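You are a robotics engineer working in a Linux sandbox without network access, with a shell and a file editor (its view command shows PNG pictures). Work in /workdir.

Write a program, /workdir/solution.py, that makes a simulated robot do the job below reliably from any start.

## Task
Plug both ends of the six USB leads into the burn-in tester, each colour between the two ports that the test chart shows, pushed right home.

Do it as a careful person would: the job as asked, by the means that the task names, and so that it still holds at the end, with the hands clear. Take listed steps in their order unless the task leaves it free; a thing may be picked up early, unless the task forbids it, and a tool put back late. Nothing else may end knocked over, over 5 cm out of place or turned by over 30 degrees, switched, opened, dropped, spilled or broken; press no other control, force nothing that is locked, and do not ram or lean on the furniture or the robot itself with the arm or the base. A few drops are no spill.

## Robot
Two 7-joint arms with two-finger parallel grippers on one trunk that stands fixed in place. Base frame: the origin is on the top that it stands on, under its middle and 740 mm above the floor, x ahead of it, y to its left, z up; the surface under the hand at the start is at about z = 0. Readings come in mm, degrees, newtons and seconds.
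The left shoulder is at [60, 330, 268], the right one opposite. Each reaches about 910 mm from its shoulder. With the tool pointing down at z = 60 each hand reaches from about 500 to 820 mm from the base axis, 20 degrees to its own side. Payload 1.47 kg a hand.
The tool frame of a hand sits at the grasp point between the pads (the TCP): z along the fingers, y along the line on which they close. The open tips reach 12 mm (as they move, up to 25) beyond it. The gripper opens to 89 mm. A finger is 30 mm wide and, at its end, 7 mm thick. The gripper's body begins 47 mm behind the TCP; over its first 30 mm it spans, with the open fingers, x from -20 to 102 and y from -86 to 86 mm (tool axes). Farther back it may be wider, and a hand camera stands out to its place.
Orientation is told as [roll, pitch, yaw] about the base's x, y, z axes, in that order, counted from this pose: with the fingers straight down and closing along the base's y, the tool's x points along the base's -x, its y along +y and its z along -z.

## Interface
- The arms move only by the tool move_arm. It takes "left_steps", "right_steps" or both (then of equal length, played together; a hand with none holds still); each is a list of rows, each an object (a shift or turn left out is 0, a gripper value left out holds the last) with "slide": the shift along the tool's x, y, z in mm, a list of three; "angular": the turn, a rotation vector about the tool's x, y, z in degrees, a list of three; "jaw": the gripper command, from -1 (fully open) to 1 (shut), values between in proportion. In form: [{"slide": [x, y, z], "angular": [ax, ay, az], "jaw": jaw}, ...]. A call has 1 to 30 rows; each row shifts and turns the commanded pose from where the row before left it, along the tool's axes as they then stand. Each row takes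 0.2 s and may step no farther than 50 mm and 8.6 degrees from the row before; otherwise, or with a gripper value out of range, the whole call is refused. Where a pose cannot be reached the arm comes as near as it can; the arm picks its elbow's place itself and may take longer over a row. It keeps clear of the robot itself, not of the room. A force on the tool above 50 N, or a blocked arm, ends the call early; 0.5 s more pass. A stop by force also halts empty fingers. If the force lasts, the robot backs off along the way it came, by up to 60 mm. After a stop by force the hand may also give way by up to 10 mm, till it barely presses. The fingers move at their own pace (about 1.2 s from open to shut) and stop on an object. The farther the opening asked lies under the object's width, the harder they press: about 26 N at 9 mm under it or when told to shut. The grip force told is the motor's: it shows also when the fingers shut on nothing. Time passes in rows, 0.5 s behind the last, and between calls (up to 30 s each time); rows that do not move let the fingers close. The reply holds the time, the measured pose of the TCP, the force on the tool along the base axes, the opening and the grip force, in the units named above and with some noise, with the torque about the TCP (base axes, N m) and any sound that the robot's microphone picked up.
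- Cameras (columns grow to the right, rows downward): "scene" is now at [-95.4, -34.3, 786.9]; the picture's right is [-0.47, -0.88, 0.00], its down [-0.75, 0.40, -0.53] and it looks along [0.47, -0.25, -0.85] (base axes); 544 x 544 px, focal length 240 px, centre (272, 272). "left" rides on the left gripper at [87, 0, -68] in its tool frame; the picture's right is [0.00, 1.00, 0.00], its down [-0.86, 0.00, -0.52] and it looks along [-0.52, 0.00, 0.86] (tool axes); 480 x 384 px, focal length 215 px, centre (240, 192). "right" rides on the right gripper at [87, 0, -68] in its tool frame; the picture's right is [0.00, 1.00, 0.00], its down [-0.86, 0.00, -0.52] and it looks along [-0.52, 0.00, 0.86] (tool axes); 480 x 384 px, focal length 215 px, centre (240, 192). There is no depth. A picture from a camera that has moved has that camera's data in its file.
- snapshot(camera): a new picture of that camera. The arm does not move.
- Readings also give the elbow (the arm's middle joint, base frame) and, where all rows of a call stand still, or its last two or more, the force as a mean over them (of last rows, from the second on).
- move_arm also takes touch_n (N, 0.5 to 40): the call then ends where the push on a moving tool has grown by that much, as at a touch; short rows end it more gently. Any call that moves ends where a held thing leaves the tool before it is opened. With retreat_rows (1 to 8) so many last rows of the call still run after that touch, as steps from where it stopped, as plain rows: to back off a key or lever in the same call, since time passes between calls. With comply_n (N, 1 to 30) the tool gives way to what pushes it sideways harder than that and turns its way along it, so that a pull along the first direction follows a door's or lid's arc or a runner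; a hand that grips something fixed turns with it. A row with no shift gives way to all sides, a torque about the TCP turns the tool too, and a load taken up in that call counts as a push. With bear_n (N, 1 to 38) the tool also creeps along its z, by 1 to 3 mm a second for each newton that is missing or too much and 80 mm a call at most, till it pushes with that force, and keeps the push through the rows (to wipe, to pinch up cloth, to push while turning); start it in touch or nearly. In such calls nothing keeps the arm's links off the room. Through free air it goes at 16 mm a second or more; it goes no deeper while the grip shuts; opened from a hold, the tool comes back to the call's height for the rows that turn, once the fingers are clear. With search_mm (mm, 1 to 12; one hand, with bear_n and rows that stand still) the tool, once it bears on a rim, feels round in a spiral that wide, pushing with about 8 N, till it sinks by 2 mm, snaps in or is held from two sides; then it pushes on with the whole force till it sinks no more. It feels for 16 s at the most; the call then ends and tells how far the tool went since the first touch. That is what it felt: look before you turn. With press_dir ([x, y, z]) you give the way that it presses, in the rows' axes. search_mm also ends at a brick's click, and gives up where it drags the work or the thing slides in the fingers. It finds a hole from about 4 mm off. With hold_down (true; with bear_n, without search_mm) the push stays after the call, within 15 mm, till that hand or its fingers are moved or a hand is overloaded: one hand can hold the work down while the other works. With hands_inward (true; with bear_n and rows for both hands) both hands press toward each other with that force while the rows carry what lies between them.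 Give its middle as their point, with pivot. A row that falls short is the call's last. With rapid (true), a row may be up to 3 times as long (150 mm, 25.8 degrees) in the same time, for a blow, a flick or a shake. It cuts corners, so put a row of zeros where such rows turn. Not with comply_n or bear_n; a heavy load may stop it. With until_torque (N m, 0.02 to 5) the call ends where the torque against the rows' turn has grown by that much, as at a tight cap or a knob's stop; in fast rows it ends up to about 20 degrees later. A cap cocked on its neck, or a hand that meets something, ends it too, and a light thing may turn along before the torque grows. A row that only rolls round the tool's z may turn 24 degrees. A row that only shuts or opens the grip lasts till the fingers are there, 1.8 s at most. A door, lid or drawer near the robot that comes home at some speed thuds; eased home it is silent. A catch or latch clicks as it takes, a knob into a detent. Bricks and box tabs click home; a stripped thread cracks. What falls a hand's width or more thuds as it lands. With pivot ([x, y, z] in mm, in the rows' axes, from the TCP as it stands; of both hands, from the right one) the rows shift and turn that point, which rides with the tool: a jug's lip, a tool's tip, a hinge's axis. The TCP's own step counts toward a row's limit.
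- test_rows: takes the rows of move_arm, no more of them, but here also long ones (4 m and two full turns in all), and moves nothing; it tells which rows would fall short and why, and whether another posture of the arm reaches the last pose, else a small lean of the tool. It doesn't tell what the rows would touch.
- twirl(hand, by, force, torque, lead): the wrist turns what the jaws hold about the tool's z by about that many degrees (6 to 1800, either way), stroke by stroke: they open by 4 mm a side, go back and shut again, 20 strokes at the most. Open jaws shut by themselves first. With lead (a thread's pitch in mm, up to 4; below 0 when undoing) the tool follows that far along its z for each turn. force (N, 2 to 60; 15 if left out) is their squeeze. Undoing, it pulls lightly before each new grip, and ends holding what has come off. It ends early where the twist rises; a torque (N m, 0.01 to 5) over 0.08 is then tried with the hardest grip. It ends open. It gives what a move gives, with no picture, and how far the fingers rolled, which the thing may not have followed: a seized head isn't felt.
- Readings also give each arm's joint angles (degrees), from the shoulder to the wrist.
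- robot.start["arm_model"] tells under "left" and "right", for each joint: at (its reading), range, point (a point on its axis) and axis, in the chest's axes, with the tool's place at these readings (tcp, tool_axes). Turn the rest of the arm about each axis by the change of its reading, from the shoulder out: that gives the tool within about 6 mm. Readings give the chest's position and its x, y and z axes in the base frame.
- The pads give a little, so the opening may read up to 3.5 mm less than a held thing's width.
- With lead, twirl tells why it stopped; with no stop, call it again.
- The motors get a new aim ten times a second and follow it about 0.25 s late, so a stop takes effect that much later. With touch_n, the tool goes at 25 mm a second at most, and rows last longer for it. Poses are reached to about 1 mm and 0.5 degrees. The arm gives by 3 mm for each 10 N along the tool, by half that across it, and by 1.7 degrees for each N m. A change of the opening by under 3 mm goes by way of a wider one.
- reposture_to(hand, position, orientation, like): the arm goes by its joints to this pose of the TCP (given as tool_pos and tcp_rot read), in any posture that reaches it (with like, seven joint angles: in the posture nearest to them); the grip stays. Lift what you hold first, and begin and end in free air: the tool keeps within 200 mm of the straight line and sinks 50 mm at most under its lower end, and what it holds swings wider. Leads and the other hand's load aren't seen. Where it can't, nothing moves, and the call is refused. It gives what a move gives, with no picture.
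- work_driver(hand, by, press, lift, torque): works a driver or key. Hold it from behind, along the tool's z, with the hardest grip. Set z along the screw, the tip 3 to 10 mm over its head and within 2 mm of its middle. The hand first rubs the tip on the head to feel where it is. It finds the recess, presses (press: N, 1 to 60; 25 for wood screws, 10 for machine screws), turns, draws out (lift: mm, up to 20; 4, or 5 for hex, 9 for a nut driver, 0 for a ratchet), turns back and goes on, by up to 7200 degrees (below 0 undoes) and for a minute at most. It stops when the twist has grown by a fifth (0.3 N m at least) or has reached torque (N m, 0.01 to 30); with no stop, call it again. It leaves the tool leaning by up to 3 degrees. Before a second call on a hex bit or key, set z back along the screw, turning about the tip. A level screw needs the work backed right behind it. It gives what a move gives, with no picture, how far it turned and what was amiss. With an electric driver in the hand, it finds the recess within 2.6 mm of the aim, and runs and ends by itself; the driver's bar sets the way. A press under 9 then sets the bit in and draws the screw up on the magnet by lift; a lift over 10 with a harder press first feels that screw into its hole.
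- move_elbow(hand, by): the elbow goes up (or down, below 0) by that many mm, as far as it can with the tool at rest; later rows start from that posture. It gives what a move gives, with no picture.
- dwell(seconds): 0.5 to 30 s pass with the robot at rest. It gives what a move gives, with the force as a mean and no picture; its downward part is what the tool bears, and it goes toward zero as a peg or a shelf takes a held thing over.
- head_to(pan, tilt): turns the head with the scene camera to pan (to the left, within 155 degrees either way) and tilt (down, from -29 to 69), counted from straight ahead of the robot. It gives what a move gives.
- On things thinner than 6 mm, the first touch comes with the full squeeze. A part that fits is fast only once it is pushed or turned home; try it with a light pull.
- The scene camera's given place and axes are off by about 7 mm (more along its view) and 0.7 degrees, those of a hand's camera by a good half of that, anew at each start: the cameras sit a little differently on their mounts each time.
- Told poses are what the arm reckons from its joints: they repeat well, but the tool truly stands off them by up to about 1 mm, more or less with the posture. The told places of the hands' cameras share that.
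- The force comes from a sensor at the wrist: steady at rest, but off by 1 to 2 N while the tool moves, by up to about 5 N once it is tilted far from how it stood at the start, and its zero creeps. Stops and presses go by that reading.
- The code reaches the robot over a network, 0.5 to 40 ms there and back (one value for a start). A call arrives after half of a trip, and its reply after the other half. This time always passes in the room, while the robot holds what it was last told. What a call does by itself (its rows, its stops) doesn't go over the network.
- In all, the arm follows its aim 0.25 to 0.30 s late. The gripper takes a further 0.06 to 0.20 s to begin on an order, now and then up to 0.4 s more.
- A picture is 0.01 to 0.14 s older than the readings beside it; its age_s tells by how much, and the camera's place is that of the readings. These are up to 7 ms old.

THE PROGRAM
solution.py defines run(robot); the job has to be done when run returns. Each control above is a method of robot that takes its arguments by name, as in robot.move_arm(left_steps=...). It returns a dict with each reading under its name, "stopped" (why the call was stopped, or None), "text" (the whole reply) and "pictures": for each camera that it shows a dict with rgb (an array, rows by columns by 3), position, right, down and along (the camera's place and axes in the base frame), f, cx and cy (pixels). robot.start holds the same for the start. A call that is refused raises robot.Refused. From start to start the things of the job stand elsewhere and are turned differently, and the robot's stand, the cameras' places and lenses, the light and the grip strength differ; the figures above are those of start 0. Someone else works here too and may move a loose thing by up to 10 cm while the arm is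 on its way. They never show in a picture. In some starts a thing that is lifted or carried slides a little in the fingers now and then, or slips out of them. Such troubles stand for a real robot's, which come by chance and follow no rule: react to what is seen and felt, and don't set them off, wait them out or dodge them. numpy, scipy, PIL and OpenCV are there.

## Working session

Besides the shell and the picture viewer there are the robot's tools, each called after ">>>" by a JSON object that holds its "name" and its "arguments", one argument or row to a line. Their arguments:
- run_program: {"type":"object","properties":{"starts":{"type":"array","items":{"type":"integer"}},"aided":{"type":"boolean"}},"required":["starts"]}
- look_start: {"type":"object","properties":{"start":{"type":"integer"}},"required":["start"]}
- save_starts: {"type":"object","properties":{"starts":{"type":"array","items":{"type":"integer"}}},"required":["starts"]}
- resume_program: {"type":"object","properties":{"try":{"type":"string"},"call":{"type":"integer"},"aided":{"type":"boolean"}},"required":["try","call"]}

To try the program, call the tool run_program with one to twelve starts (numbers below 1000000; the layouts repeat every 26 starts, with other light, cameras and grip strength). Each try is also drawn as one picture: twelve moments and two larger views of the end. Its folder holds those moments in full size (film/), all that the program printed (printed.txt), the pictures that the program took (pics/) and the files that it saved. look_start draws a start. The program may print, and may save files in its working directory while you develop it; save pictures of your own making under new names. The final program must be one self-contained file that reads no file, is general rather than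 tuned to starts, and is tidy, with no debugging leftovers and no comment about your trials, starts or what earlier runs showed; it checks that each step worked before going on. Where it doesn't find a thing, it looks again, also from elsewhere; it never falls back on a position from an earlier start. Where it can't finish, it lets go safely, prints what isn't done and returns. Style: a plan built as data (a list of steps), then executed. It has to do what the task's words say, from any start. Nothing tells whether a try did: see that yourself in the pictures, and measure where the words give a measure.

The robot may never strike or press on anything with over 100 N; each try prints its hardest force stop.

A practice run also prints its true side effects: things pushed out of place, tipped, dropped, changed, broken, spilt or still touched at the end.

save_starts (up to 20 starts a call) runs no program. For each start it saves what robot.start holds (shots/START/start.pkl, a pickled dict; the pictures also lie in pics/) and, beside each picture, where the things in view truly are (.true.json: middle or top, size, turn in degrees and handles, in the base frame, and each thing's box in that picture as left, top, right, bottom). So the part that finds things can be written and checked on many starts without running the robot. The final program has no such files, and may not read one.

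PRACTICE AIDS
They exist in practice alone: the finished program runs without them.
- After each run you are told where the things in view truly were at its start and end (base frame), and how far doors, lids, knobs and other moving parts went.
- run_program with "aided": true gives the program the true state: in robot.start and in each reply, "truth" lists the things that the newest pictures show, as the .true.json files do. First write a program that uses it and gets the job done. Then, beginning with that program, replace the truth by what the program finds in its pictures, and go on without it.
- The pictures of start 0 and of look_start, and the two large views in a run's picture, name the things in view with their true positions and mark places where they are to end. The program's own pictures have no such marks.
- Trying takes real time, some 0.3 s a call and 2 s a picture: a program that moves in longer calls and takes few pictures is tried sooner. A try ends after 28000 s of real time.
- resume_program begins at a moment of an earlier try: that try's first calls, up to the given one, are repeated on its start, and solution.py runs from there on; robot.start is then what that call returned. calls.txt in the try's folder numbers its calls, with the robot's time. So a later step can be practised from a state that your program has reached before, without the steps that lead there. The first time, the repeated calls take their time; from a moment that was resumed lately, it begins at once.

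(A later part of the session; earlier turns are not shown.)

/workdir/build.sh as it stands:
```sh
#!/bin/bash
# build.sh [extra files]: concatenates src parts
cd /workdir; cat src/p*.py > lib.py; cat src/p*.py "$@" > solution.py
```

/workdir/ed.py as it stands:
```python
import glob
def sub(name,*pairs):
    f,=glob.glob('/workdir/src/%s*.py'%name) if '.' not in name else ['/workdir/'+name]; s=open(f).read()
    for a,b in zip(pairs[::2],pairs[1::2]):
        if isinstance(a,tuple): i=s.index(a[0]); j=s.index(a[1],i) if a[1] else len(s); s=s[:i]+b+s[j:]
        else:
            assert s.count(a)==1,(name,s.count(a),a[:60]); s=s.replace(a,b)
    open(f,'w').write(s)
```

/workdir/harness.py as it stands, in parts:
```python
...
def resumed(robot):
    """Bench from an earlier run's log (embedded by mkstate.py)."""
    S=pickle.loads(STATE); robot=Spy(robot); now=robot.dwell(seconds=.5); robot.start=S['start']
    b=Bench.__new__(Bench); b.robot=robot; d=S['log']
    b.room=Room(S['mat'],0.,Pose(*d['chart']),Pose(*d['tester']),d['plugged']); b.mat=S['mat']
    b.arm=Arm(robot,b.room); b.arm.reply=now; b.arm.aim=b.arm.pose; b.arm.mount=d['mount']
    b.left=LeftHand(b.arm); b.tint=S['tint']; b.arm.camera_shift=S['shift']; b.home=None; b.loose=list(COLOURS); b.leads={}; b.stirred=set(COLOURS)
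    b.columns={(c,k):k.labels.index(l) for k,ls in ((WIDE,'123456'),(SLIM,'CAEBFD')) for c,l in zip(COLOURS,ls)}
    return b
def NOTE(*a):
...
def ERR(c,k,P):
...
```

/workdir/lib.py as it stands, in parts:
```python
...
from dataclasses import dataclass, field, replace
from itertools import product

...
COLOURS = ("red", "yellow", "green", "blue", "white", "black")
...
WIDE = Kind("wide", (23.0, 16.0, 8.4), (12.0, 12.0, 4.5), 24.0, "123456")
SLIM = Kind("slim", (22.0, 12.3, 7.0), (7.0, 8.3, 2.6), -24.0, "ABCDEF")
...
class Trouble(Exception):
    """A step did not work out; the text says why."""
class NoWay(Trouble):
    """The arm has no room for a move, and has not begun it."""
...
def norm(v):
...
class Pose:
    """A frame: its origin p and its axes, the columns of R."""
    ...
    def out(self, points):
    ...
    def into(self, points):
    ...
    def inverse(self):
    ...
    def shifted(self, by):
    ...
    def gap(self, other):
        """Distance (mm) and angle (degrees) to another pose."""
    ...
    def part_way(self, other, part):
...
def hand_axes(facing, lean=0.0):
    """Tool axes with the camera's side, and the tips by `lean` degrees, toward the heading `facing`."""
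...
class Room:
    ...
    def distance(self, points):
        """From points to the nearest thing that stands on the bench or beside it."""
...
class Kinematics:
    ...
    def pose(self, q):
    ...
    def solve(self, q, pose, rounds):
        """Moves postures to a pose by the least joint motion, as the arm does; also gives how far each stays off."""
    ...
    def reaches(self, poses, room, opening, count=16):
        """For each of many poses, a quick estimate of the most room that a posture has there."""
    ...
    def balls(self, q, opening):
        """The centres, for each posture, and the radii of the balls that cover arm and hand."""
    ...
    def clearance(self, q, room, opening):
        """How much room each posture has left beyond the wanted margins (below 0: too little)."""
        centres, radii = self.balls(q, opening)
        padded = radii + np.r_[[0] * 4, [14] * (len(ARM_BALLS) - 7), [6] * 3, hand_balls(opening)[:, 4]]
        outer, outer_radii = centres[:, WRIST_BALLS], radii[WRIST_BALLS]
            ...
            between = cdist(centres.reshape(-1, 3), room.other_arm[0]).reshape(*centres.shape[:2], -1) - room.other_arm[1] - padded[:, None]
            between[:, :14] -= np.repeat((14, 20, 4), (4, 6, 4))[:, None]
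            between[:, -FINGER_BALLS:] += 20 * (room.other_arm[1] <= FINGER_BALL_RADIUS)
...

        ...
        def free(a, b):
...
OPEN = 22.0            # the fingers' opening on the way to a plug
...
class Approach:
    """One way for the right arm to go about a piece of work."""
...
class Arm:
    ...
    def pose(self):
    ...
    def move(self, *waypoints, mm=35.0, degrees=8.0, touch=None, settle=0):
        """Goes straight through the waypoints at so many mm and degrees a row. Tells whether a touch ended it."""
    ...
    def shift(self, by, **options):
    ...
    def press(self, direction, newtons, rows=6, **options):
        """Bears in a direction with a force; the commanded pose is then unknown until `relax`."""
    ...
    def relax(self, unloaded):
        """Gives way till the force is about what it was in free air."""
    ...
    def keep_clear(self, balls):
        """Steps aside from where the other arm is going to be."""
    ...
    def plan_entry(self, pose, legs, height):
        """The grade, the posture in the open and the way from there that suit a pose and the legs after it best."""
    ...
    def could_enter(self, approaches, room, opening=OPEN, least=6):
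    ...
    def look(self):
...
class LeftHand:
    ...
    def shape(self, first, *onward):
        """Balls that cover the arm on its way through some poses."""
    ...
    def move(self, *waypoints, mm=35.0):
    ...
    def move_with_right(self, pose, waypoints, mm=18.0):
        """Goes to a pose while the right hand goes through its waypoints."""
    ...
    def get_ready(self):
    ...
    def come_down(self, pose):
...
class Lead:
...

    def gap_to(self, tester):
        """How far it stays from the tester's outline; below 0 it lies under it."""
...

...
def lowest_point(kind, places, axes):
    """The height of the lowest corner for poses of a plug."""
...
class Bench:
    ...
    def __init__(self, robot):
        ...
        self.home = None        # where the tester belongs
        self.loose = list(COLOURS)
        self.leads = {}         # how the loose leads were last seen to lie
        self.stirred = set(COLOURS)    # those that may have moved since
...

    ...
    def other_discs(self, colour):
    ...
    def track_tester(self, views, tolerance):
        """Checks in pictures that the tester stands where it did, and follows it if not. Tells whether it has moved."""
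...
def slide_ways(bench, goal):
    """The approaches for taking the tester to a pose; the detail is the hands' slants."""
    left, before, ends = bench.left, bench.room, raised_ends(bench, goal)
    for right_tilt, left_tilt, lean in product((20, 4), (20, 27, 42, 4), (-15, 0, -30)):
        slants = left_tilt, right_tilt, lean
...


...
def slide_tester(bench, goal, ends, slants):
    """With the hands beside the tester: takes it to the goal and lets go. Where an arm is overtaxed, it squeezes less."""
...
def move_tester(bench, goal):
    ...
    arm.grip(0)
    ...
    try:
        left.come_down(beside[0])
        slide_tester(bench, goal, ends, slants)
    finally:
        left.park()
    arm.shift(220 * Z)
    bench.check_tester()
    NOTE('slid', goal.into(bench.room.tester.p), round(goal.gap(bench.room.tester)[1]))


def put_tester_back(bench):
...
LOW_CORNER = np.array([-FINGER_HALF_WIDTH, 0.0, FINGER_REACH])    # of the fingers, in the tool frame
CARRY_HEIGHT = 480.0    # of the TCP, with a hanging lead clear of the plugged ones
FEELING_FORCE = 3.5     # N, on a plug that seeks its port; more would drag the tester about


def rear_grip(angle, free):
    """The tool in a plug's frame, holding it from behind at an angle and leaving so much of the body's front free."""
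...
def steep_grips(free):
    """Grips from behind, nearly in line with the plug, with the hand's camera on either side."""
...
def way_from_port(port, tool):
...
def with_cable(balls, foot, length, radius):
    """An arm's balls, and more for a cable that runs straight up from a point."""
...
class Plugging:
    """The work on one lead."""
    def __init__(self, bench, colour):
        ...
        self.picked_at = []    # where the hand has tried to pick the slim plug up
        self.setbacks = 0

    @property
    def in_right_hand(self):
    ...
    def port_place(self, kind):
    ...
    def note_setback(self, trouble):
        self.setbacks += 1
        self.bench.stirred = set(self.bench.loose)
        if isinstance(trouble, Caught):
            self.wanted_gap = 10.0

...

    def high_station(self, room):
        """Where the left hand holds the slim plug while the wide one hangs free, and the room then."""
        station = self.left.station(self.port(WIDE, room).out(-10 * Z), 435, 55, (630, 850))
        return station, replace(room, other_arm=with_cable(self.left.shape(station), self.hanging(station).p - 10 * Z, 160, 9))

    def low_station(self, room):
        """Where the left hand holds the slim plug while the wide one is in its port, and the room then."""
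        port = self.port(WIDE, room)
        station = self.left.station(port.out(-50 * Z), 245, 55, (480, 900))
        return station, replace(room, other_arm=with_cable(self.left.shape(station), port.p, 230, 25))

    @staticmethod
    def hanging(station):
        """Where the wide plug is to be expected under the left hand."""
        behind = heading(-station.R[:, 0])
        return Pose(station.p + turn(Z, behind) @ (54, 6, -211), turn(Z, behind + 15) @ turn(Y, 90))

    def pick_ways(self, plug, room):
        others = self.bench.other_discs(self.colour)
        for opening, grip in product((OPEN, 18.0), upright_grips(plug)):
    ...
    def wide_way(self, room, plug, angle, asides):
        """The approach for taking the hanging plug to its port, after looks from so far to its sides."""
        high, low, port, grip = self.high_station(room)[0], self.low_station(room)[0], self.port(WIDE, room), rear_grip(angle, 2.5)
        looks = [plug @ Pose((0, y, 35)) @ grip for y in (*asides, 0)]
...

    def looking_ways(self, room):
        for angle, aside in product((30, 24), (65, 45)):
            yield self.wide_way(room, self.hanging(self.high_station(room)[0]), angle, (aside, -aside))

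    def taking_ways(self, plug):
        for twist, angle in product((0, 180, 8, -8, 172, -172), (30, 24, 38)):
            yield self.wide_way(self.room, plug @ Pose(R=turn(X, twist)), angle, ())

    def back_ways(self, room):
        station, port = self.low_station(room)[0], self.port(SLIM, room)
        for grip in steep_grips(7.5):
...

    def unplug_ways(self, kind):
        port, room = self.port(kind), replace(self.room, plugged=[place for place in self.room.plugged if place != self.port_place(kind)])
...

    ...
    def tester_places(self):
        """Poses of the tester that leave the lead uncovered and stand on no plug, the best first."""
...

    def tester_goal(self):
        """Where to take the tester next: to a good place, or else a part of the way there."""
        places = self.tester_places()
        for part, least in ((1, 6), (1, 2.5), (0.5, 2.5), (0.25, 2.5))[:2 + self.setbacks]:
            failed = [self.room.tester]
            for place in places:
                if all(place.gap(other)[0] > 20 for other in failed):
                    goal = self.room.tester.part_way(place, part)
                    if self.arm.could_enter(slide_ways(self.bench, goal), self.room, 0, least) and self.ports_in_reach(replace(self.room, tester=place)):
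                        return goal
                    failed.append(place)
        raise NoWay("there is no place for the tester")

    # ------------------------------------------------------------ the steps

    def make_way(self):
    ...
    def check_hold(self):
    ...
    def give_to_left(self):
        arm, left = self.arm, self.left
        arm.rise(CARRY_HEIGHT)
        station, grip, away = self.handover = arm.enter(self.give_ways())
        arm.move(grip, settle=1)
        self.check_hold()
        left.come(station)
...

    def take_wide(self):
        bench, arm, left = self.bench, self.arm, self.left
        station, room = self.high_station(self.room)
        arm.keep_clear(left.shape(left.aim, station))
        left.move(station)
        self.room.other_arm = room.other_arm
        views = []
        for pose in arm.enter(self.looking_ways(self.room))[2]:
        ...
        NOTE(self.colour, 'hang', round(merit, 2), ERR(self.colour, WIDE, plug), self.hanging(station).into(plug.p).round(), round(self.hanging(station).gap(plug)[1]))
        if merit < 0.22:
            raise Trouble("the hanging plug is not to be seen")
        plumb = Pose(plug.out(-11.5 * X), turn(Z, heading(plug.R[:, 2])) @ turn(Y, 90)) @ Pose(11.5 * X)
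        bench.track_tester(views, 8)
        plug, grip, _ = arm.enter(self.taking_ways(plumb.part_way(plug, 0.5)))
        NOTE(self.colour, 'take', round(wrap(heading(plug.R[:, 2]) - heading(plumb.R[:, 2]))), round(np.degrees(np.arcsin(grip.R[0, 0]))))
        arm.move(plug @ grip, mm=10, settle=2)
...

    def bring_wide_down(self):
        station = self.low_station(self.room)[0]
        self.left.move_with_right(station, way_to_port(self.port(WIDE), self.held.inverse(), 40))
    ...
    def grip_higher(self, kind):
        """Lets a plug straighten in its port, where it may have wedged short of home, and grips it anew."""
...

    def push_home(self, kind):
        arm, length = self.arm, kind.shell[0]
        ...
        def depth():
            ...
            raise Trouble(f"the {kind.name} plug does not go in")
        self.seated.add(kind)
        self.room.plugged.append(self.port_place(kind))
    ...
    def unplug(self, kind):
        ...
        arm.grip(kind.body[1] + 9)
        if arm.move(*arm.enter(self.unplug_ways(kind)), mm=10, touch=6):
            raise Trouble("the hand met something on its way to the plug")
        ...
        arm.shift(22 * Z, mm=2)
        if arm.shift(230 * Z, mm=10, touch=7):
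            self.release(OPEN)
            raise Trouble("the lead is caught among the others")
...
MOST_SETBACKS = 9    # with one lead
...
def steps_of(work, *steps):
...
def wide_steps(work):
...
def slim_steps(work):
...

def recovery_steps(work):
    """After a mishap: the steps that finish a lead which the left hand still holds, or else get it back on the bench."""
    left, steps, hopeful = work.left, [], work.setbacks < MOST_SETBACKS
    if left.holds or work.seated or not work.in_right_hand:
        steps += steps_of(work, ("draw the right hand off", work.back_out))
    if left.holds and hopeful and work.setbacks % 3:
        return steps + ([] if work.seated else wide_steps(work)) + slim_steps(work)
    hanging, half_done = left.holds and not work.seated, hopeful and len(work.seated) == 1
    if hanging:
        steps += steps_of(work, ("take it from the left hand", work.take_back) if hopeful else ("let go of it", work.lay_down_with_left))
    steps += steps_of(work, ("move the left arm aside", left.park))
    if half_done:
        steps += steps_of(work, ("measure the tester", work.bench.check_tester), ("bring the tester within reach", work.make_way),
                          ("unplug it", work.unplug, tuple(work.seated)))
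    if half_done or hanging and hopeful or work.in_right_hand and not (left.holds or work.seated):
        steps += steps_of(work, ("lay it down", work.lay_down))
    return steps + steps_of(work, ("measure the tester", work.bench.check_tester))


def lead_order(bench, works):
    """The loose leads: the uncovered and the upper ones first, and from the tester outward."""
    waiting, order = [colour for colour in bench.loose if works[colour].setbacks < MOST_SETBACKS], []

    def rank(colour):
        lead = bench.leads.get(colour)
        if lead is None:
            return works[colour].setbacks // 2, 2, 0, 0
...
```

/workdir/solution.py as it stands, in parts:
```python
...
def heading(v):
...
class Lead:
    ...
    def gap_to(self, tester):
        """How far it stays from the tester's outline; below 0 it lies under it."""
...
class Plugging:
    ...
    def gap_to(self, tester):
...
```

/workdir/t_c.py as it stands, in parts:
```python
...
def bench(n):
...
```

```bash
cd /workdir; export OMP_NUM_THREADS=1 OPENBLAS_NUM_THREADS=1; cp -r src tmp/src_045; cat > e1.py <<'E'
from ed import sub
sub('p8c',
"""FEELING_FORCE = 3.5     # N, on a plug that seeks its port; more would drag the tester about
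""","""LEEWAYS = ((0, 0, 0), (45, 0, 0), (75, 35, -10))    # shifts of the left hand's stations, from one attempt to the next
""",
"""        self.setbacks = 0

    @property""","""        self.attempt = 0       # of those with the lead in the left hand
        self.setbacks = 0

    @property""",
"""        self.setbacks += 1
""","""        self.setbacks += 1
        self.attempt = (self.attempt + 1) % len(LEEWAYS) if self.left.holds else 0
""",
("    def high_station","    @staticmethod"),
'''    def high_station(self, room):
        """Where the left hand holds the slim plug while the wide one hangs free."""
        return self.left.station(self.port(WIDE, room).out(-10 * Z), 435, 55, (630, 850)).shifted(LEEWAYS[self.attempt])

    def low_station(self, room):
        """Where the left hand holds the slim plug while the wide one is in its port: never close by the right shoulder."""
        x, y, _ = self.port(WIDE, room).out(-50 * Z)
        return self.left.station(np.array([max(x, 265), y, 0]), 245, 55, (480, 900)).shifted(LEEWAYS[self.attempt])

    def high_room(self, room, plug=None):
        """The room with the lead hanging from the left hand."""
        station = self.high_station(room)
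        return replace(room, other_arm=with_cable(self.left.shape(station), (plug or self.hanging(station)).p - 10 * Z, 160, 9))

    def low_room(self, room):
        """The room with the lead running from the wide port up to the left hand."""
        return replace(room, other_arm=with_cable(self.left.shape(self.low_station(room)), self.port(WIDE, room).p, 230, 25))

''',
"self.high_station(room)[0], self.low_station(room)[0], self.port","self.high_station(room), self.low_station(room), self.port",
"self.hanging(self.high_station(room)[0])","self.hanging(self.high_station(room))",
"(0, 180, 8, -8, 172, -172)","(0, 180, 8, -8, 172, -172, 15, -15, 165, -165)",
"station, port = self.low_station(room)[0], self.port(SLIM, room)","station, port = self.low_station(room), self.port(SLIM, room)",
("    def unplug_ways","    def gap_to"),
'''    def unplug_ways(self, room, kind):
        port, room = self.port(kind, room), replace(room, plugged=[place for place in room.plugged if place != self.port_place(kind)])
        for grip in [rear_grip(30, 4), rear_grip(24, 4), *steep_grips(6)]:
            way = [*way_from_port(port, port @ grip)[::-1], port @ grip]
            yield Approach(way[0], [(way, room), ([way[-1].shifted(250 * Z)], replace(room, other_arm=None))], way)

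    def laying_ways(self):
        """The approaches for laying the lead out on a lane of the mat, the clearest first, with the slim plug toward the robot."""
        trail, others, ways = (1 if self.gripped is SLIM else -1) * X, self.bench.other_discs(self.colour)[:, :3], []
        lanes = [self.bench.mat + y * Y + np.outer(np.arange(first, first + 201, 10), trail) for first in (-100, -60, -20) for y in range(-230, 231, 20)]
        lanes.sort(key=lambda lane: -min(self.room.distance(lane).min() / 2, cdist(lane, others).min(), 25))
        for lane, lean, facing in product(lanes, (0, -20), (0, 180)):
            tool = Pose(R=hand_axes(facing, lean))
            plug = tool @ self.held
            if plug.R[:, 0] @ trail < 0.3:
                lowest = min(lowest_point(self.gripped, plug.p, plug.R), tool.out([LOW_CORNER, LOW_CORNER * (-1, 1, 1)])[:, 2].min())
                ways.append([tool.shifted(lane[0] + along * trail + (up - lowest) * Z) for along, up in ((170, 310), (170, 220), (60, 140), (0, 4))])
        for way, margin in zip(ways, self.arm.model.reaches([way[-1] for way in ways], self.room, OPEN)):
            if margin > 3:
                yield Approach(way[0], [([*way, way[-1].shifted(90 * Z)], self.room)], way, CARRY_HEIGHT)

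    def ports_in_reach(self, room):
        """Whether the arm can plug the lead in or, with one end in already, get that out again."""
        if self.seated:
            return self.arm.could_enter(self.unplug_ways(room, *self.seated), room, least=2.5)
        return (self.arm.could_enter(self.back_ways(room), self.low_room(room))
                and self.arm.could_enter(self.looking_ways(room), self.high_room(room)))

''',
("    def tester_goal","    # ------------------------------------------------------------ the steps\n"),
'''    def tester_goal(self):
        """Where to take the tester next: to a good place, or else a part of the way there."""
        tester, places, serves = self.room.tester, [], cache(lambda place: self.ports_in_reach(replace(self.room, tester=place)))
        for place in self.tester_places():
            if all(norm(place.p - other.p) > 20 for other in (tester, *places)):
                places.append(place)
        for (part, least), place in product(((1, 6), (1, 2.5), (0.5, 2.5), (0.25, 2.5))[:2 + self.setbacks], places):
            goal = tester.part_way(place, part)
            if serves(place) and self.arm.could_enter(slide_ways(self.bench, goal), self.room, 0, least):
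                return goal
        raise NoWay("there is no place for the tester")

''',
"""        bench, arm, left = self.bench, self.arm, self.left
        station, room = self.high_station(self.room)
""","""        bench, arm, left, station = self.bench, self.arm, self.left, self.high_station(self.room)
""",
"""        self.room.other_arm = room.other_arm
        views = []""","""        self.room.other_arm = self.high_room(self.room).other_arm
        views = []""",
"merit < 0.22","merit < 0.22 - 0.03 * self.attempt",
"""        bench.track_tester(views, 8)
""","""        bench.track_tester(views, 8)
        self.room.other_arm = self.high_room(self.room, plumb).other_arm
""",
"station = self.low_station(self.room)[0]","station = self.low_station(self.room)",
"""        arm, left = self.arm, self.left
        station, room = self.low_station(self.room)
        left.move(station)
        self.room.other_arm = room.other_arm
""","""        arm, left, station = self.arm, self.left, self.low_station(self.room)
        if left.aim.gap(station)[0] > 20:
            arm.keep_clear(left.shape(left.aim, station))
        left.move(station)
        self.room.other_arm = self.low_room(self.room).other_arm
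""",
("    def push_home","        self.seated.add(kind)"),
'''    def depth(self):
        """How far the held plug is in its port, if it has kept its place in the fingers."""
        return self.gripped.shell[0] - self.room.tester.into((self.arm.pose @ self.held).p)[2]

    def work_wide_in(self, unloaded):
        """Seeks the port lightly, since a harder push on its rim would drag the tester about."""
        arm, rim = self.arm, min(self.depth(), 2)
        if arm.press(-Z, 3.5 + max(unloaded[2], 0), rows=3, search_mm=5) or self.depth() > rim + 2.5:
            arm.press(-Z, 22)
        if "snap" in arm.heard or self.depth() > WIDE.shell[0] - 3.5:
            arm.relax(unloaded)
            self.grip_higher(WIDE)
            arm.press(-Z, 25)

    def work_slim_in(self):
        arm = self.arm
        entered = self.depth() > 2.5 or arm.press(-Z, 12, rows=3, search_mm=5)
        if entered and "snap" not in arm.heard:
            arm.press(-Z, 22)
        if "snap" in arm.heard:
            arm.press(-Z, 18, rows=3)

    def push_home(self, kind):
        """A plug counts as home only once it has been heard to snap in."""
        arm, length = self.arm, kind.shell[0]

        def above(height, aside):
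            return self.port(kind) @ Pose((-height, 0, aside)) @ self.held.inverse()

        for aside in (0, 0) if self.left.holds else (0, 0, 4, -4):
            arm.move(above(length + 4, aside), mm=12, settle=3)
            if self.bench.track_tester([arm.look()], 1.5):
                arm.move(above(length + 4, aside), mm=12, settle=3)
            self.check_hold()
            unloaded, arm.heard = arm.force, ""
            NOTE(self.colour, 'held', ERR(self.colour, kind, arm.pose @ self.held))
            arm.move(above(length - 6, aside), mm=2, touch=4)
            first = self.depth()
            if kind is WIDE:
                self.work_wide_in(unloaded)
            else:
                self.work_slim_in()
            NOTE(self.colour, kind.name, '%.1f %.1f' % (first, self.depth()), [arm.heard], self.port(kind).into((arm.pose @ self.held).p)[1:])
            slipped = self.depth() > length + 4
            arm.relax(unloaded)
            if "snap" in arm.heard:
                break
            arm.shift(max(self.depth() + 4, 2) * Z, mm=5)
            if slipped:
                raise Trouble(f"the {kind.name} plug turned in the fingers")
        else:
            raise Trouble(f"the {kind.name} plug does not go in")
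''',
"self.unplug_ways(kind))","self.unplug_ways(self.room, kind))",
"""        if arm.shift(230 * Z, mm=10, touch=7):
""","""        if self.left.holds:
            self.left.move_with_right(self.left.aim.shifted(175 * Z), [arm.aim.shifted(140 * Z)])
            self.room.other_arm = self.left.shape(self.left.aim)
        elif arm.shift(230 * Z, mm=10, touch=7):
""")
sub('p1',"from itertools import product","from functools import cache\nfrom itertools import product")
sub('p2',"np.repeat((14, 20, 4), (4, 6, 4))","np.repeat((38, 14, 20, 4), (2, 2, 6, 4))")
sub('p9',("def recovery_steps","def lead_order"),
'''def recovery_steps(work):
    """After a mishap: the steps that finish a lead which the left hand still holds, or else get it back on the bench."""
    left, hopeful = work.left, work.setbacks < MOST_SETBACKS
    draw_off, park, measure, reach, unplug, take_back, lay_down, let_go = steps_of(
        work, ("draw the right hand off", work.back_out),
        ("move the left arm aside", left.park),
        ("measure the tester", work.bench.check_tester),
        ("bring the tester within reach", work.make_way),
        ("unplug it", work.unplug, tuple(work.seated)),
        ("take it from the left hand", work.take_back),
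        ("lay it down", work.lay_down),
        ("let go of it", work.lay_down_with_left))
    if left.holds and hopeful and work.attempt:
        return [draw_off, *([] if work.seated else wide_steps(work)), *slim_steps(work)]
    if left.holds and hopeful:
        return [draw_off, *([unplug, draw_off] if work.seated else []), take_back, park, lay_down, measure]
    if left.holds and not work.seated:
        return [draw_off, let_go, park, measure]
    if hopeful and len(work.seated) == 1:
        return [draw_off, park, measure, reach, unplug, lay_down, measure]
    if work.in_right_hand and not work.seated:
        return [park, lay_down, measure]
    return [draw_off, park, measure]


''')
sub('p8a',"product((20, 4), (20, 27, 42, 4), (-15, 0, -30))","product((20, 4), sorted((20, 27, 42, 4), key=bench.balked_tilts.count), (-15, 0, -30))",
"""    try:
        left.come_down(beside[0])
        slide_tester(bench, goal, ends, slants)
    finally:
""","""    try:
        left.come_down(beside[0])
        slide_tester(bench, goal, ends, slants)
        bench.balked_tilts = []
    except FellShort:
        bench.balked_tilts.append(slants[0])
        raise
    finally:
""")
sub('p7',"        self.loose = list(COLOURS)\n","        self.balked_tilts = []  # with which the left hand has not got to the tester's end\n        self.loose = list(COLOURS)\n")
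sub('harness.py',"b.home=None;","b.home=None; b.balked_tilts=[];")
E
python e1.py && ./build.sh harness.py && python --version && timeout 560 python t_mock.py 0 3 4 9 15 19 2>&1 | cut -c1-420
```

```text
Python 3.13.15
0 [cpu 38 t 1004 gap 13] blu whi gre yel:drag(i11,tilt0,40,60) yel bla:TILT(-27,135)4/20/-15 bla red:TILT(-6,-240)20/4/-15 red put:SLIDE(33,105)20/4/-15
3 [cpu 23 t 945 gap 13] whi blu gre yel bla red:TILT(-16,-45)20/20/-30 red put:SLIDE(16,45)20/20/-30
4 [cpu 102 t 1407 gap -3] black lead: get the tester out of the way: there is no place for the tester 76
white lead: get the tester out of the way: there is no place for the tester 113
yel:TILT(30,30)20/20/-15 yel blu:TILT(15,15)20/20/-15 blue lead: take the slim plug back: the arm has no room for it 405
  ARMS TOUCH -3 (np.int64(26), np.int64(2)) blue lead: move the left arm aside
gre:drag(i23,tilt6,100,-20) gre:drag(i1,tilt7,40,-20) green lead: take the slim plug back: the arm has no room for it 583
red:TILT(31,-135)27/4/-15 red:drag(i1,tilt7,60,-80) red put:TILT(-76,90)27/4/-15 Not done: the green lead is not plugged in at both ends.
Not done: the blue lead is not plugged in at both ends.
Not done: the white lead is not plugged in at both ends.
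Not done: the black lead is not plugged in at both ends.
9 [cpu 64 t 1081 gap 13] bla:drag(i5,tilt25,100,-20) bla whi yel:drag(i50,tilt0,100,160) yel:drag(i1,tilt0,40,-20) yel gre blu:drag(i5,tilt25,160,0) blu red:TILT(-5,-105)20/4/-15 red put:SLIDE(5,105)27/4/-15
15 [cpu 73 t 1322 gap 13] bla:TILT(-5,45)20/20/-15 bla:drag(i23,tilt0,100,-100) bla yel:TILT(10,-89)20/20/-15 yel blue lead: take the slim plug back: the arm has no room for it 452
white lead: get the tester out of the way: there is no place for the tester 484
gre red:TILT(11,-104)20/4/-15 red:drag(i17,tilt0,120,140) red put:TILT(-16,146)20/4/-15 Not done: the blue lead is not plugged in at both ends.
Not done: the white lead is not plugged in at both ends.
19 [cpu 39 t 1197 gap 13] blu gre whi:drag(i1,tilt0,80,80) whi yel bla:TILT(-11,135)4/20/-15 bla red:TILT(-6,-225)20/4/-15 red:drag(i8,tilt0,100,80) red put:SLIDE(18,90)20/4/-15
```

```bash
cd /workdir; grep -n -A12 "^slide" runs/045_start208/notes.txt | sed -n 1,60p | cut -c1-110; cat runs/045_start226/printed.txt | cut -c1-250;  tail -14 runs/045_start226/notes.txt | cut -c1-130
```

```text
38:slide [-11. 118.   0.] [False  True] (4, 20, -15)
39-  [ 2. -5.] [-0.  0.] [1. 1.] [-16.  21.] 1.6  
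40-  [-13. -14.] [-2. 15.] [ 6. 10.] [-23.  20.] 1.6  
41-  [-38. -38.] [-2. 15.] [ 7. 10.] [-19.  16.] 1.6  
42-  [-62. -62.] [-1. 16.] [ 5. 10.] [-19.  18.] 1.4  
43-  [-86. -87.] [-1. 16.] [4. 9.] [-18.  19.] 1.5  
44-  [-112. -112.] [-0. 15.] [5. 8.] [-18.  18.] 1.6  
45-  [-112. -111.] [0. 6.] [-0. -1.] [-19.  19.] 1.6  
46-slid [ 3.7  3.4 -0.3] 1
47-black lying 0.66 0.35 [ 0.5 -0.   2.2] t90 [-0. -0.  1.]
48-refused it found no way there; nothing moved [ 28. -13. -40. 125. 111.  -5.  92.] [ 16. -21. -31. 126.  80.
49-black hang 0.59 [-1.3 -0.1 -0.5] t1 [-3. -8.  4.] 18
50-black take 0 30
--
55:slide [ -50. -237.    0.] [ True False] (20, 4, -15)
56-  [ 0. -4.] [1. 0.] [ 4. -1.] [-18.  31.] 1.4  
57-  [3. 2.] [13. -2.] [11. 10.] [-25.  21.] 2.4  
58-  [28. 26.] [17.  0.] [10.  6.] [-25.  18.] 2.3  
59-  [53. 52.] [16.  1.] [9. 3.] [-26.  18.] 2.4  
60-  [79. 77.] [17.  1.] [9. 2.] [-26.  17.] 2.4  
61-  [105. 103.] [17.  1.] [9. 4.] [-25.  17.] 2.6  
62-  [131. 130.] [18.  1.] [9. 4.] [-27.  17.] 2.7  
63-  [157. 155.] [17.  1.] [8. 2.] [-27.  16.] 2.6  
64-  [182. 181.] [18.  0.] [8. 3.] [-27.  17.] 2.7  
65-  [209. 207.] [17.  1.] [ 8. -0.] [-26.  16.] 2.7  
66-  [267. 216.] [31.  1.] [0. 5.] [ 0. 11.] 0.2  
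67-red drag 3.2 [ 384. -278.   26.] [ 0.  0. -1.] [ 80. 160.   0.] -> [ 307. -203.    4.] call 737
--
75:slide [73. 83.  1.] [False False] (20, 4, -15)
76-  [ 2. -5.] [1. 0.] [-2.  4.] [-21.  22.] 1.5  
77-  [-8. -8.] [0. 0.] [3. 3.] [-20.  30.] 1.9  
78-  [-30. -30.] [2. 0.] [3. 4.] [-17.  26.] 1.8  
79-  [-50. -50.] [2. 0.] [2. 3.] [-16.  28.] 1.5  
80-  [-72. -72.] [2. 0.] [1. 2.] [-16.  28.] 1.5  
81-  [-93. -93.] [2. 0.] [ 1. -0.] [-16.  27.] 1.4  
82-  [-93. -93.] [2. 0.] [-0.  0.] [-17.  27.] 1.4  
83-slid [ 1.2 -4.8 -1.1] 0
84-empty []
  STOP 1419 move_arm stopped in row 3 (left hand): the force on the tool passed its limit at 50 N (the readings are from after the stop); the commanded pose is now the mea [330.2, -414.0, 36.2] [0, 5, -22, 147, 12, 52, -45] [0.0, -0.8, -0.4]
slide [  21. -120.    1.] [False False] (20, 20, -15)
  [ 2. -2.] [1. 0.] [2. 4.] [-15.  28.] 1.4  
  [1. 1.] [0. 0.] [-6. -0.] [-33.  11.] 2.2  
  [30. 29.] [1. 0.] [10.  4.] [-21.  18.] 2.9  
  [55. 55.] [1. 1.] [1. 2.] [-29.  17.] 2.5  
  [81. 81.] [1. 0.] [4. 1.] [-27.  15.] 2.7  
  [85. 86.] [ 2. -0.] [-2.  0.] [-2.  1.] 3.0  stopped in row 3 (left hand): the force on the tool passed i
  [ 2. -1.] [0. 0.] [0. 4.] [-15.  24.] 1.5  
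  [3. 3.] [0. 0.] [-3.  3.] [-29.  14.] 2.5  
  [30. 30.] [1. 1.] [ 7. -0.] [-25.  13.] 3.0  
  [38. 37.] [1. 1.] [3. 1.] [-26.  14.] 2.7  
  [38. 37.] [1. 1.] [-0.  1.] [-27.  14.] 2.5  
slid [-1.   0.3 -1.1] 0
empty []
```

```bash
cd /workdir; export OMP_NUM_THREADS=1 OPENBLAS_NUM_THREADS=1; cat > e1.py <<'E'
from ed import sub
sub('p2',"""            between[:, :14] -= np.repeat((38, 14, 20, 4), (2, 2, 6, 4))[:, None]
""","""            between[:, :14] -= np.repeat((36, 14, 20, 4), (2, 2, 6, 4))[:, None]
            between[:, :2] *= 10    # the shoulder cannot give way, so a little room is enough for it
""")
E
python e1.py && ./build.sh harness.py && timeout 560 python t_mock.py 4 15 2>&1 | cut -c1-420
```

```text
4 [cpu 98 t 1482 gap 13] black lead: get the tester out of the way: there is no place for the tester 76
whi:TILT(60,60)20/20/-15 whi:drag(i23,tilt25,200,20) whi yel blu gre:drag(i23,tilt6,100,-20) gre:drag(i1,tilt7,60,-20) gre:drag(i1,tilt0,40,0) gre:drag(i4,tilt25,100,-20) gre red:TILT(16,-150)27/4/-15 red:drag(i1,tilt7,60,-80) red put:TILT(-76,90)27/4/-15 Not done: the black lead is not plugged in at both ends.
15 [cpu 81 t 900 gap 13] bla:drag(i23,tilt0,80,-120) bla yel:TILT(5,-45)20/20/-15 yel blu gre red lead: get the tester out of the way: there is no place for the tester 477
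white lead: get the tester out of the way: there is no place for the tester 507
put:TILT(-5,45)20/20/-15 Not done: the red lead is not plugged in at both ends.
Not done: the white lead is not plugged in at both ends.
```

```bash
cd /workdir; export OMP_NUM_THREADS=1 OPENBLAS_NUM_THREADS=1; cat tmp/src_045/p*.py harness.py > solution.py; timeout 280 python t_mock.py 4 15 2>&1 | cut -c1-420; ./build.sh harness.py; grep -h "^slide" runs/045_start212/notes.txt; python - <<'E'
from t_c import *
for n in (4,15):
    b=bench(n); print(n,b.mat,b.room.tester.p,heading(b.room.tester.R[:,0]),{c:round(l.gap_to(b.room.tester)) for c,l in b.leads.items()})
E
```

```text
4 [cpu 88 t 1658 gap 13] bla:TILT(60,60)20/20/-15 bla:drag(i1,tilt0,-60,-20) bla whi:drag(i23,tilt25,200,20) whi yel blu gre:drag(i20,tilt6,100,-20) gre:drag(i1,tilt7,60,-20) gre:drag(i1,tilt0,40,0) gre:drag(i20,tilt0,100,-20) gre red:TILT(1,-165)27/4/-15 red:drag(i11,tilt0,-60,-140) red put:SLIDE(-61,105)27/4/-15
15 [cpu 90 t 1367 gap 13] bla:drag(i23,tilt0,80,-120) bla yel blu gre red:TILT(-1,-134)20/4/-15 red:drag(i20,tilt0,120,140) red whi:SLIDE(27,30)20/4/-15 whi:drag(i0,tilt25,60,60) whi put:SLIDE(-26,104)20/4/-15
slide [59. 60.  0.] [False  True] (20, 20, -15)
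slide [  40. -150.    0.] [ True False] (27, 4, -15)
4 [ 286.2 -451.2    0. ] [ 246.4 -448.6   51.5] -89.64139380693025 {'red': -58, 'yellow': 119, 'green': 146, 'blue': 106, 'white': 81, 'black': 0}
15 [ 288.4 -342.     0. ] [ 271.1 -329.    50.7] -83.9040121056741 {'red': -60, 'yellow': 93, 'green': 118, 'blue': 102, 'white': -19, 'black': 4}
```

```bash
cd /workdir; export OMP_NUM_THREADS=1 OPENBLAS_NUM_THREADS=1; cat > t1.py <<'E'
from t_c import *
import time,re,glob
b=bench(0); out=[]
for f in sorted(glob.glob('runs/04[25]*/trace.txt')+glob.glob('runs/036*/trace.txt')):
 for l in open(f):
  if ' L [' not in l or 'tester' not in l: continue
  m=re.search(r' L (\[.*?\]) (\[.*?\]) ([\d.]+) (\[.*?\])',l); p=eval(m.group(1))
  if p[2]>230 or p[0]>275: continue
  qr=np.radians(eval(re.search(r' q (\[.*?\])',l).group(1))); ql=np.radians(eval(m.group(4)))[None]; P=b.left.model.pose(ql[0]); Q=[ql]
  for dz in range(20,240,20): Q.append(b.left.model.solve(Q[-1],P.shifted(dz*Z),4)[0])
  cr,rr=b.arm.model.balls(qr[None],0); cl,rl=b.left.model.balls(np.concatenate(Q),12)
  D=(cdist(cr[0],cl.reshape(-1,3)).reshape(len(rr),-1,len(rl))-rr[:,None,None]-rl).min(1)
  out.append((round(D[:2].min()),'hand',D[:3,20:].min(1).round(),'arm',D[:3,:20].min(1).round(),f[5:17],l.split()[0],m.group(1),round(np.degrees(qr[0]))))
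seen_=set()
for o in sorted(out,key=lambda o:o[0]):
  k=o[5],int(o[6])//40
  if k not in seen_ and o[0]<60: print(*o)
  seen_.add(k)
E
python t1.py | awk '!/start223/ || c++<1' | head -20
```

```text
37 hand [37. 61. 97.] arm [ 61.  78. 108.] 045_start223 808 [182.8, -298.0, 218.5] 63
```

```bash
cd /workdir; export OMP_NUM_THREADS=1 OPENBLAS_NUM_THREADS=1; cat > t1.py <<'E'
from t_c import *
for n,c,sh in ((15,'yellow',(0,0,0)),(4,'black',(60,60,0)),(15,'red',(-1,-134,0))):
  b=bench(n); b.left.get_ready(); b.arm.grip(OPEN); b.room.tester=b.room.tester.shifted(sh); w=Plugging(b,c); r=b.room
  print(n,c,w.low_station(r).p,w.port(WIDE).p,b.arm.could_enter(w.back_ways(r),w.low_room(r)),b.arm.could_enter(w.looking_ways(r),w.high_room(r)))
  for ways,room in ((w.back_ways(r),w.low_room(r)),(w.looking_ways(r),w.high_room(r))):
    t=copy(b.arm); t.room=room
    for x in list(ways)[:3]: print('  ',round(t.plan_entry(x.pose,x.legs,x.height)[0]),why.why(S,t,x.pose,x.legs)[:150])
E
python t1.py
```

```text
15 yellow [ 265.  -275.1  245. ] [ 288.9 -269.8   52.2] False True
   -1 -904 miss leg2 [ 225 -239 89 ] q[ 69 -116 -69 181 -80 109 66 ]
   -1 -2 room7 leg2 [ 223 -239 122 ] q[ 86 -103 -55 175 -61 104 75 ] | -4 room9 leg2 [ 232 -238 87 ] q[ 77 -93 -65 179 -69 92 69 ]
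   2 3 other45 leg0 [ 265 -275 327 ] q[ -7 -19 20 120 1 117 -9 ] | 3 J4 leg2 [ 243 -237 87 ] q[ 9 -42 21 174 21 52 4 ]
   8 3 room45 leg2 [ 308 -268 84 ] q[-68 -9 79 144 12 68 -5 ] | 3 room39 leg2 [ 308 -268 84 ] q[ 94 -14 -83 145 -10 68 15 ]
   8 3 room45 leg2 [ 308 -268 84 ] q[-66 -9 78 145 11 68 -4 ] | 3 room39 leg2 [ 308 -268 84 ] q[ 93 -12 -82 145 -8 67 14 ]
   8 3 room45 leg2 [ 306 -268 84 ] q[-57 -21 70 149 22 65 -13 ] | 3 room39 leg2 [ 306 -268 84 ] q[ 82 -22 -71 150 -18 64 22 ]
4 black [ 281.  -483.8  245. ] [ 331.  -483.5   52.3] False True
   -1 -175 other0 leg1 [ 291 -481 282 ] q[ 53 -53 -50 129 -38 111 1 ] | -249 other1 leg1 [ 275 -485 320 ] q[ -1 -1 -23 109 167 -88 143 ]
   -1 -126 other0 leg1 [ 296 -480 276 ] q[ 23 -23 -35 127 -24 101 -20 ] | -138 other1 leg1 [ 280 -484 315 ] q[ 19 -26 -30 123 -24 107 -22 ]
   -1 -127 other0 leg1 [ 305 -477 270 ] q[ 24 -12 -35 122 -22 105 -22 ] | -139 other1 leg1 [ 289 -482 308 ] q[ 19 -15 -30 120 -24 111 -24 ]
   8 3 room39 leg2 [ 350 -483 85 ] q[ 86 -35 -103 129 -38 82 10 ] | 3 room45 leg2 [ 350 -483 85 ] q[ 24 12 -46 132 -3 67 -22 ]
   8 3 room39 leg2 [ 350 -483 85 ] q[ 85 -39 -100 129 -41 84 12 ] | 3 room45 leg2 [ 350 -483 85 ] q[ 28 13 -50 132 -2 67 -23 ]
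   8 3 room39 leg2 [ 348 -483 84 ] q[ 77 -30 -97 135 -37 73 7 ] | 3 room45 leg2 [ 348 -483 84 ] q[ 47 11 -70 137 1 61 -25 ]
15 red [ 265.  -371.4  245. ] [ 283.9 -366.    52.5] False True
   -1 -6 self2 leg2 [ 232 -448 88 ] q[ -2 -112 -80 181 -78 97 -7 ] | -35 miss leg2 [ 215 -450 122 ] q[ 1 -116 -66 178 -64 103 -6 ]
   3 4 J4 leg2 [ 239 -448 86 ] q[ 22 -103 -73 173 -75 100 9 ] | 1 J2 leg2 [ 233 -448 104 ] q[ 26 -111 -68 172 -72 109 11 ]
   -1 -0 other45 leg0 [ 265 -371 327 ] q[ 52 -29 -41 122 -17 121 3 ] | -5 other2 leg1 [ 273 -369 308 ] q[ -1 -19 2 125 -10 113 -16 ]
   8 3 room39 leg2 [ 303 -364 85 ] q[ 71 -14 -75 146 -17 69 5 ] | 3 room45 leg2 [ 303 -364 85 ] q[ -1 -4 -3 147 -5 67 -7 ]
   8 3 room39 leg2 [ 303 -364 85 ] q[ 70 -13 -74 147 -17 69 4 ] | 3 room45 leg2 [ 303 -364 85 ] q[ -2 -4 -2 147 -5 67 -7 ]
   8 3 room39 leg2 [ 301 -364 85 ] q[ 62 -24 -68 151 -26 67 11 ] | 3 room45 leg2 [ 301 -364 85 ] q[-32 -11 27 152 1 61 -13 ]
```

```bash
cd /workdir; export OMP_NUM_THREADS=1 OPENBLAS_NUM_THREADS=1; cat > e1.py <<'E'
from ed import sub
sub('p2',"np.repeat((36, 14, 20, 4), (2, 2, 6, 4))","np.repeat((14, 20, 4), (4, 6, 4))",
"between[:, :2] *= 10    # the shoulder cannot give way, so a little room is enough for it",
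"between[:, :2] = 10 * (between[:, :2] - 24 * (room.other_arm[1] <= 40))    # the shoulder cannot give way: it fits or not")
sub('p8c',"""        return replace(room, other_arm=with_cable(self.left.shape(self.low_station(room)), self.port(WIDE, room).p, 230, 25))
""","""        station = self.low_station(room)
        return replace(room, other_arm=with_cable(self.left.shape(station), self.hanging(station).p + 17 * Z, 230, 25))
""")
E
python e1.py && ./build.sh harness.py && timeout 560 python t_mock.py 4 15 2>&1 | cut -c1-420; (python t_mock.py 0 1 2 3 5 6 7 8 9 10 11 12 13 14 16 18 19 20 21 22 23 24 25 > tmp/mock.txt 2>&1 &)
```

```text
4 [cpu 81 t 1239 gap 13] black lead: get the tester out of the way: there is no place for the tester 76
white lead: get the tester out of the way: there is no place for the tester 113
yel blu:TILT(15,45)20/20/-15 blu gre:drag(i5,tilt25,100,0) gre:drag(i8,tilt0,60,-20) gre red:TILT(61,-150)27/4/-15 red:drag(i1,tilt7,60,-80) red put:TILT(-76,105)27/4/-15 Not done: the white lead is not plugged in at both ends.
Not done: the black lead is not plugged in at both ends.
15 [cpu 84 t 1313 gap 13] bla:drag(i23,tilt0,80,-120) bla yel blu gre red:TILT(-31,-134)20/4/-15 red:drag(i20,tilt0,100,160) red whi:SLIDE(87,30)20/4/-15 whi:drag(i0,tilt25,60,60) whi put:SLIDE(-56,104)20/4/-15
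```

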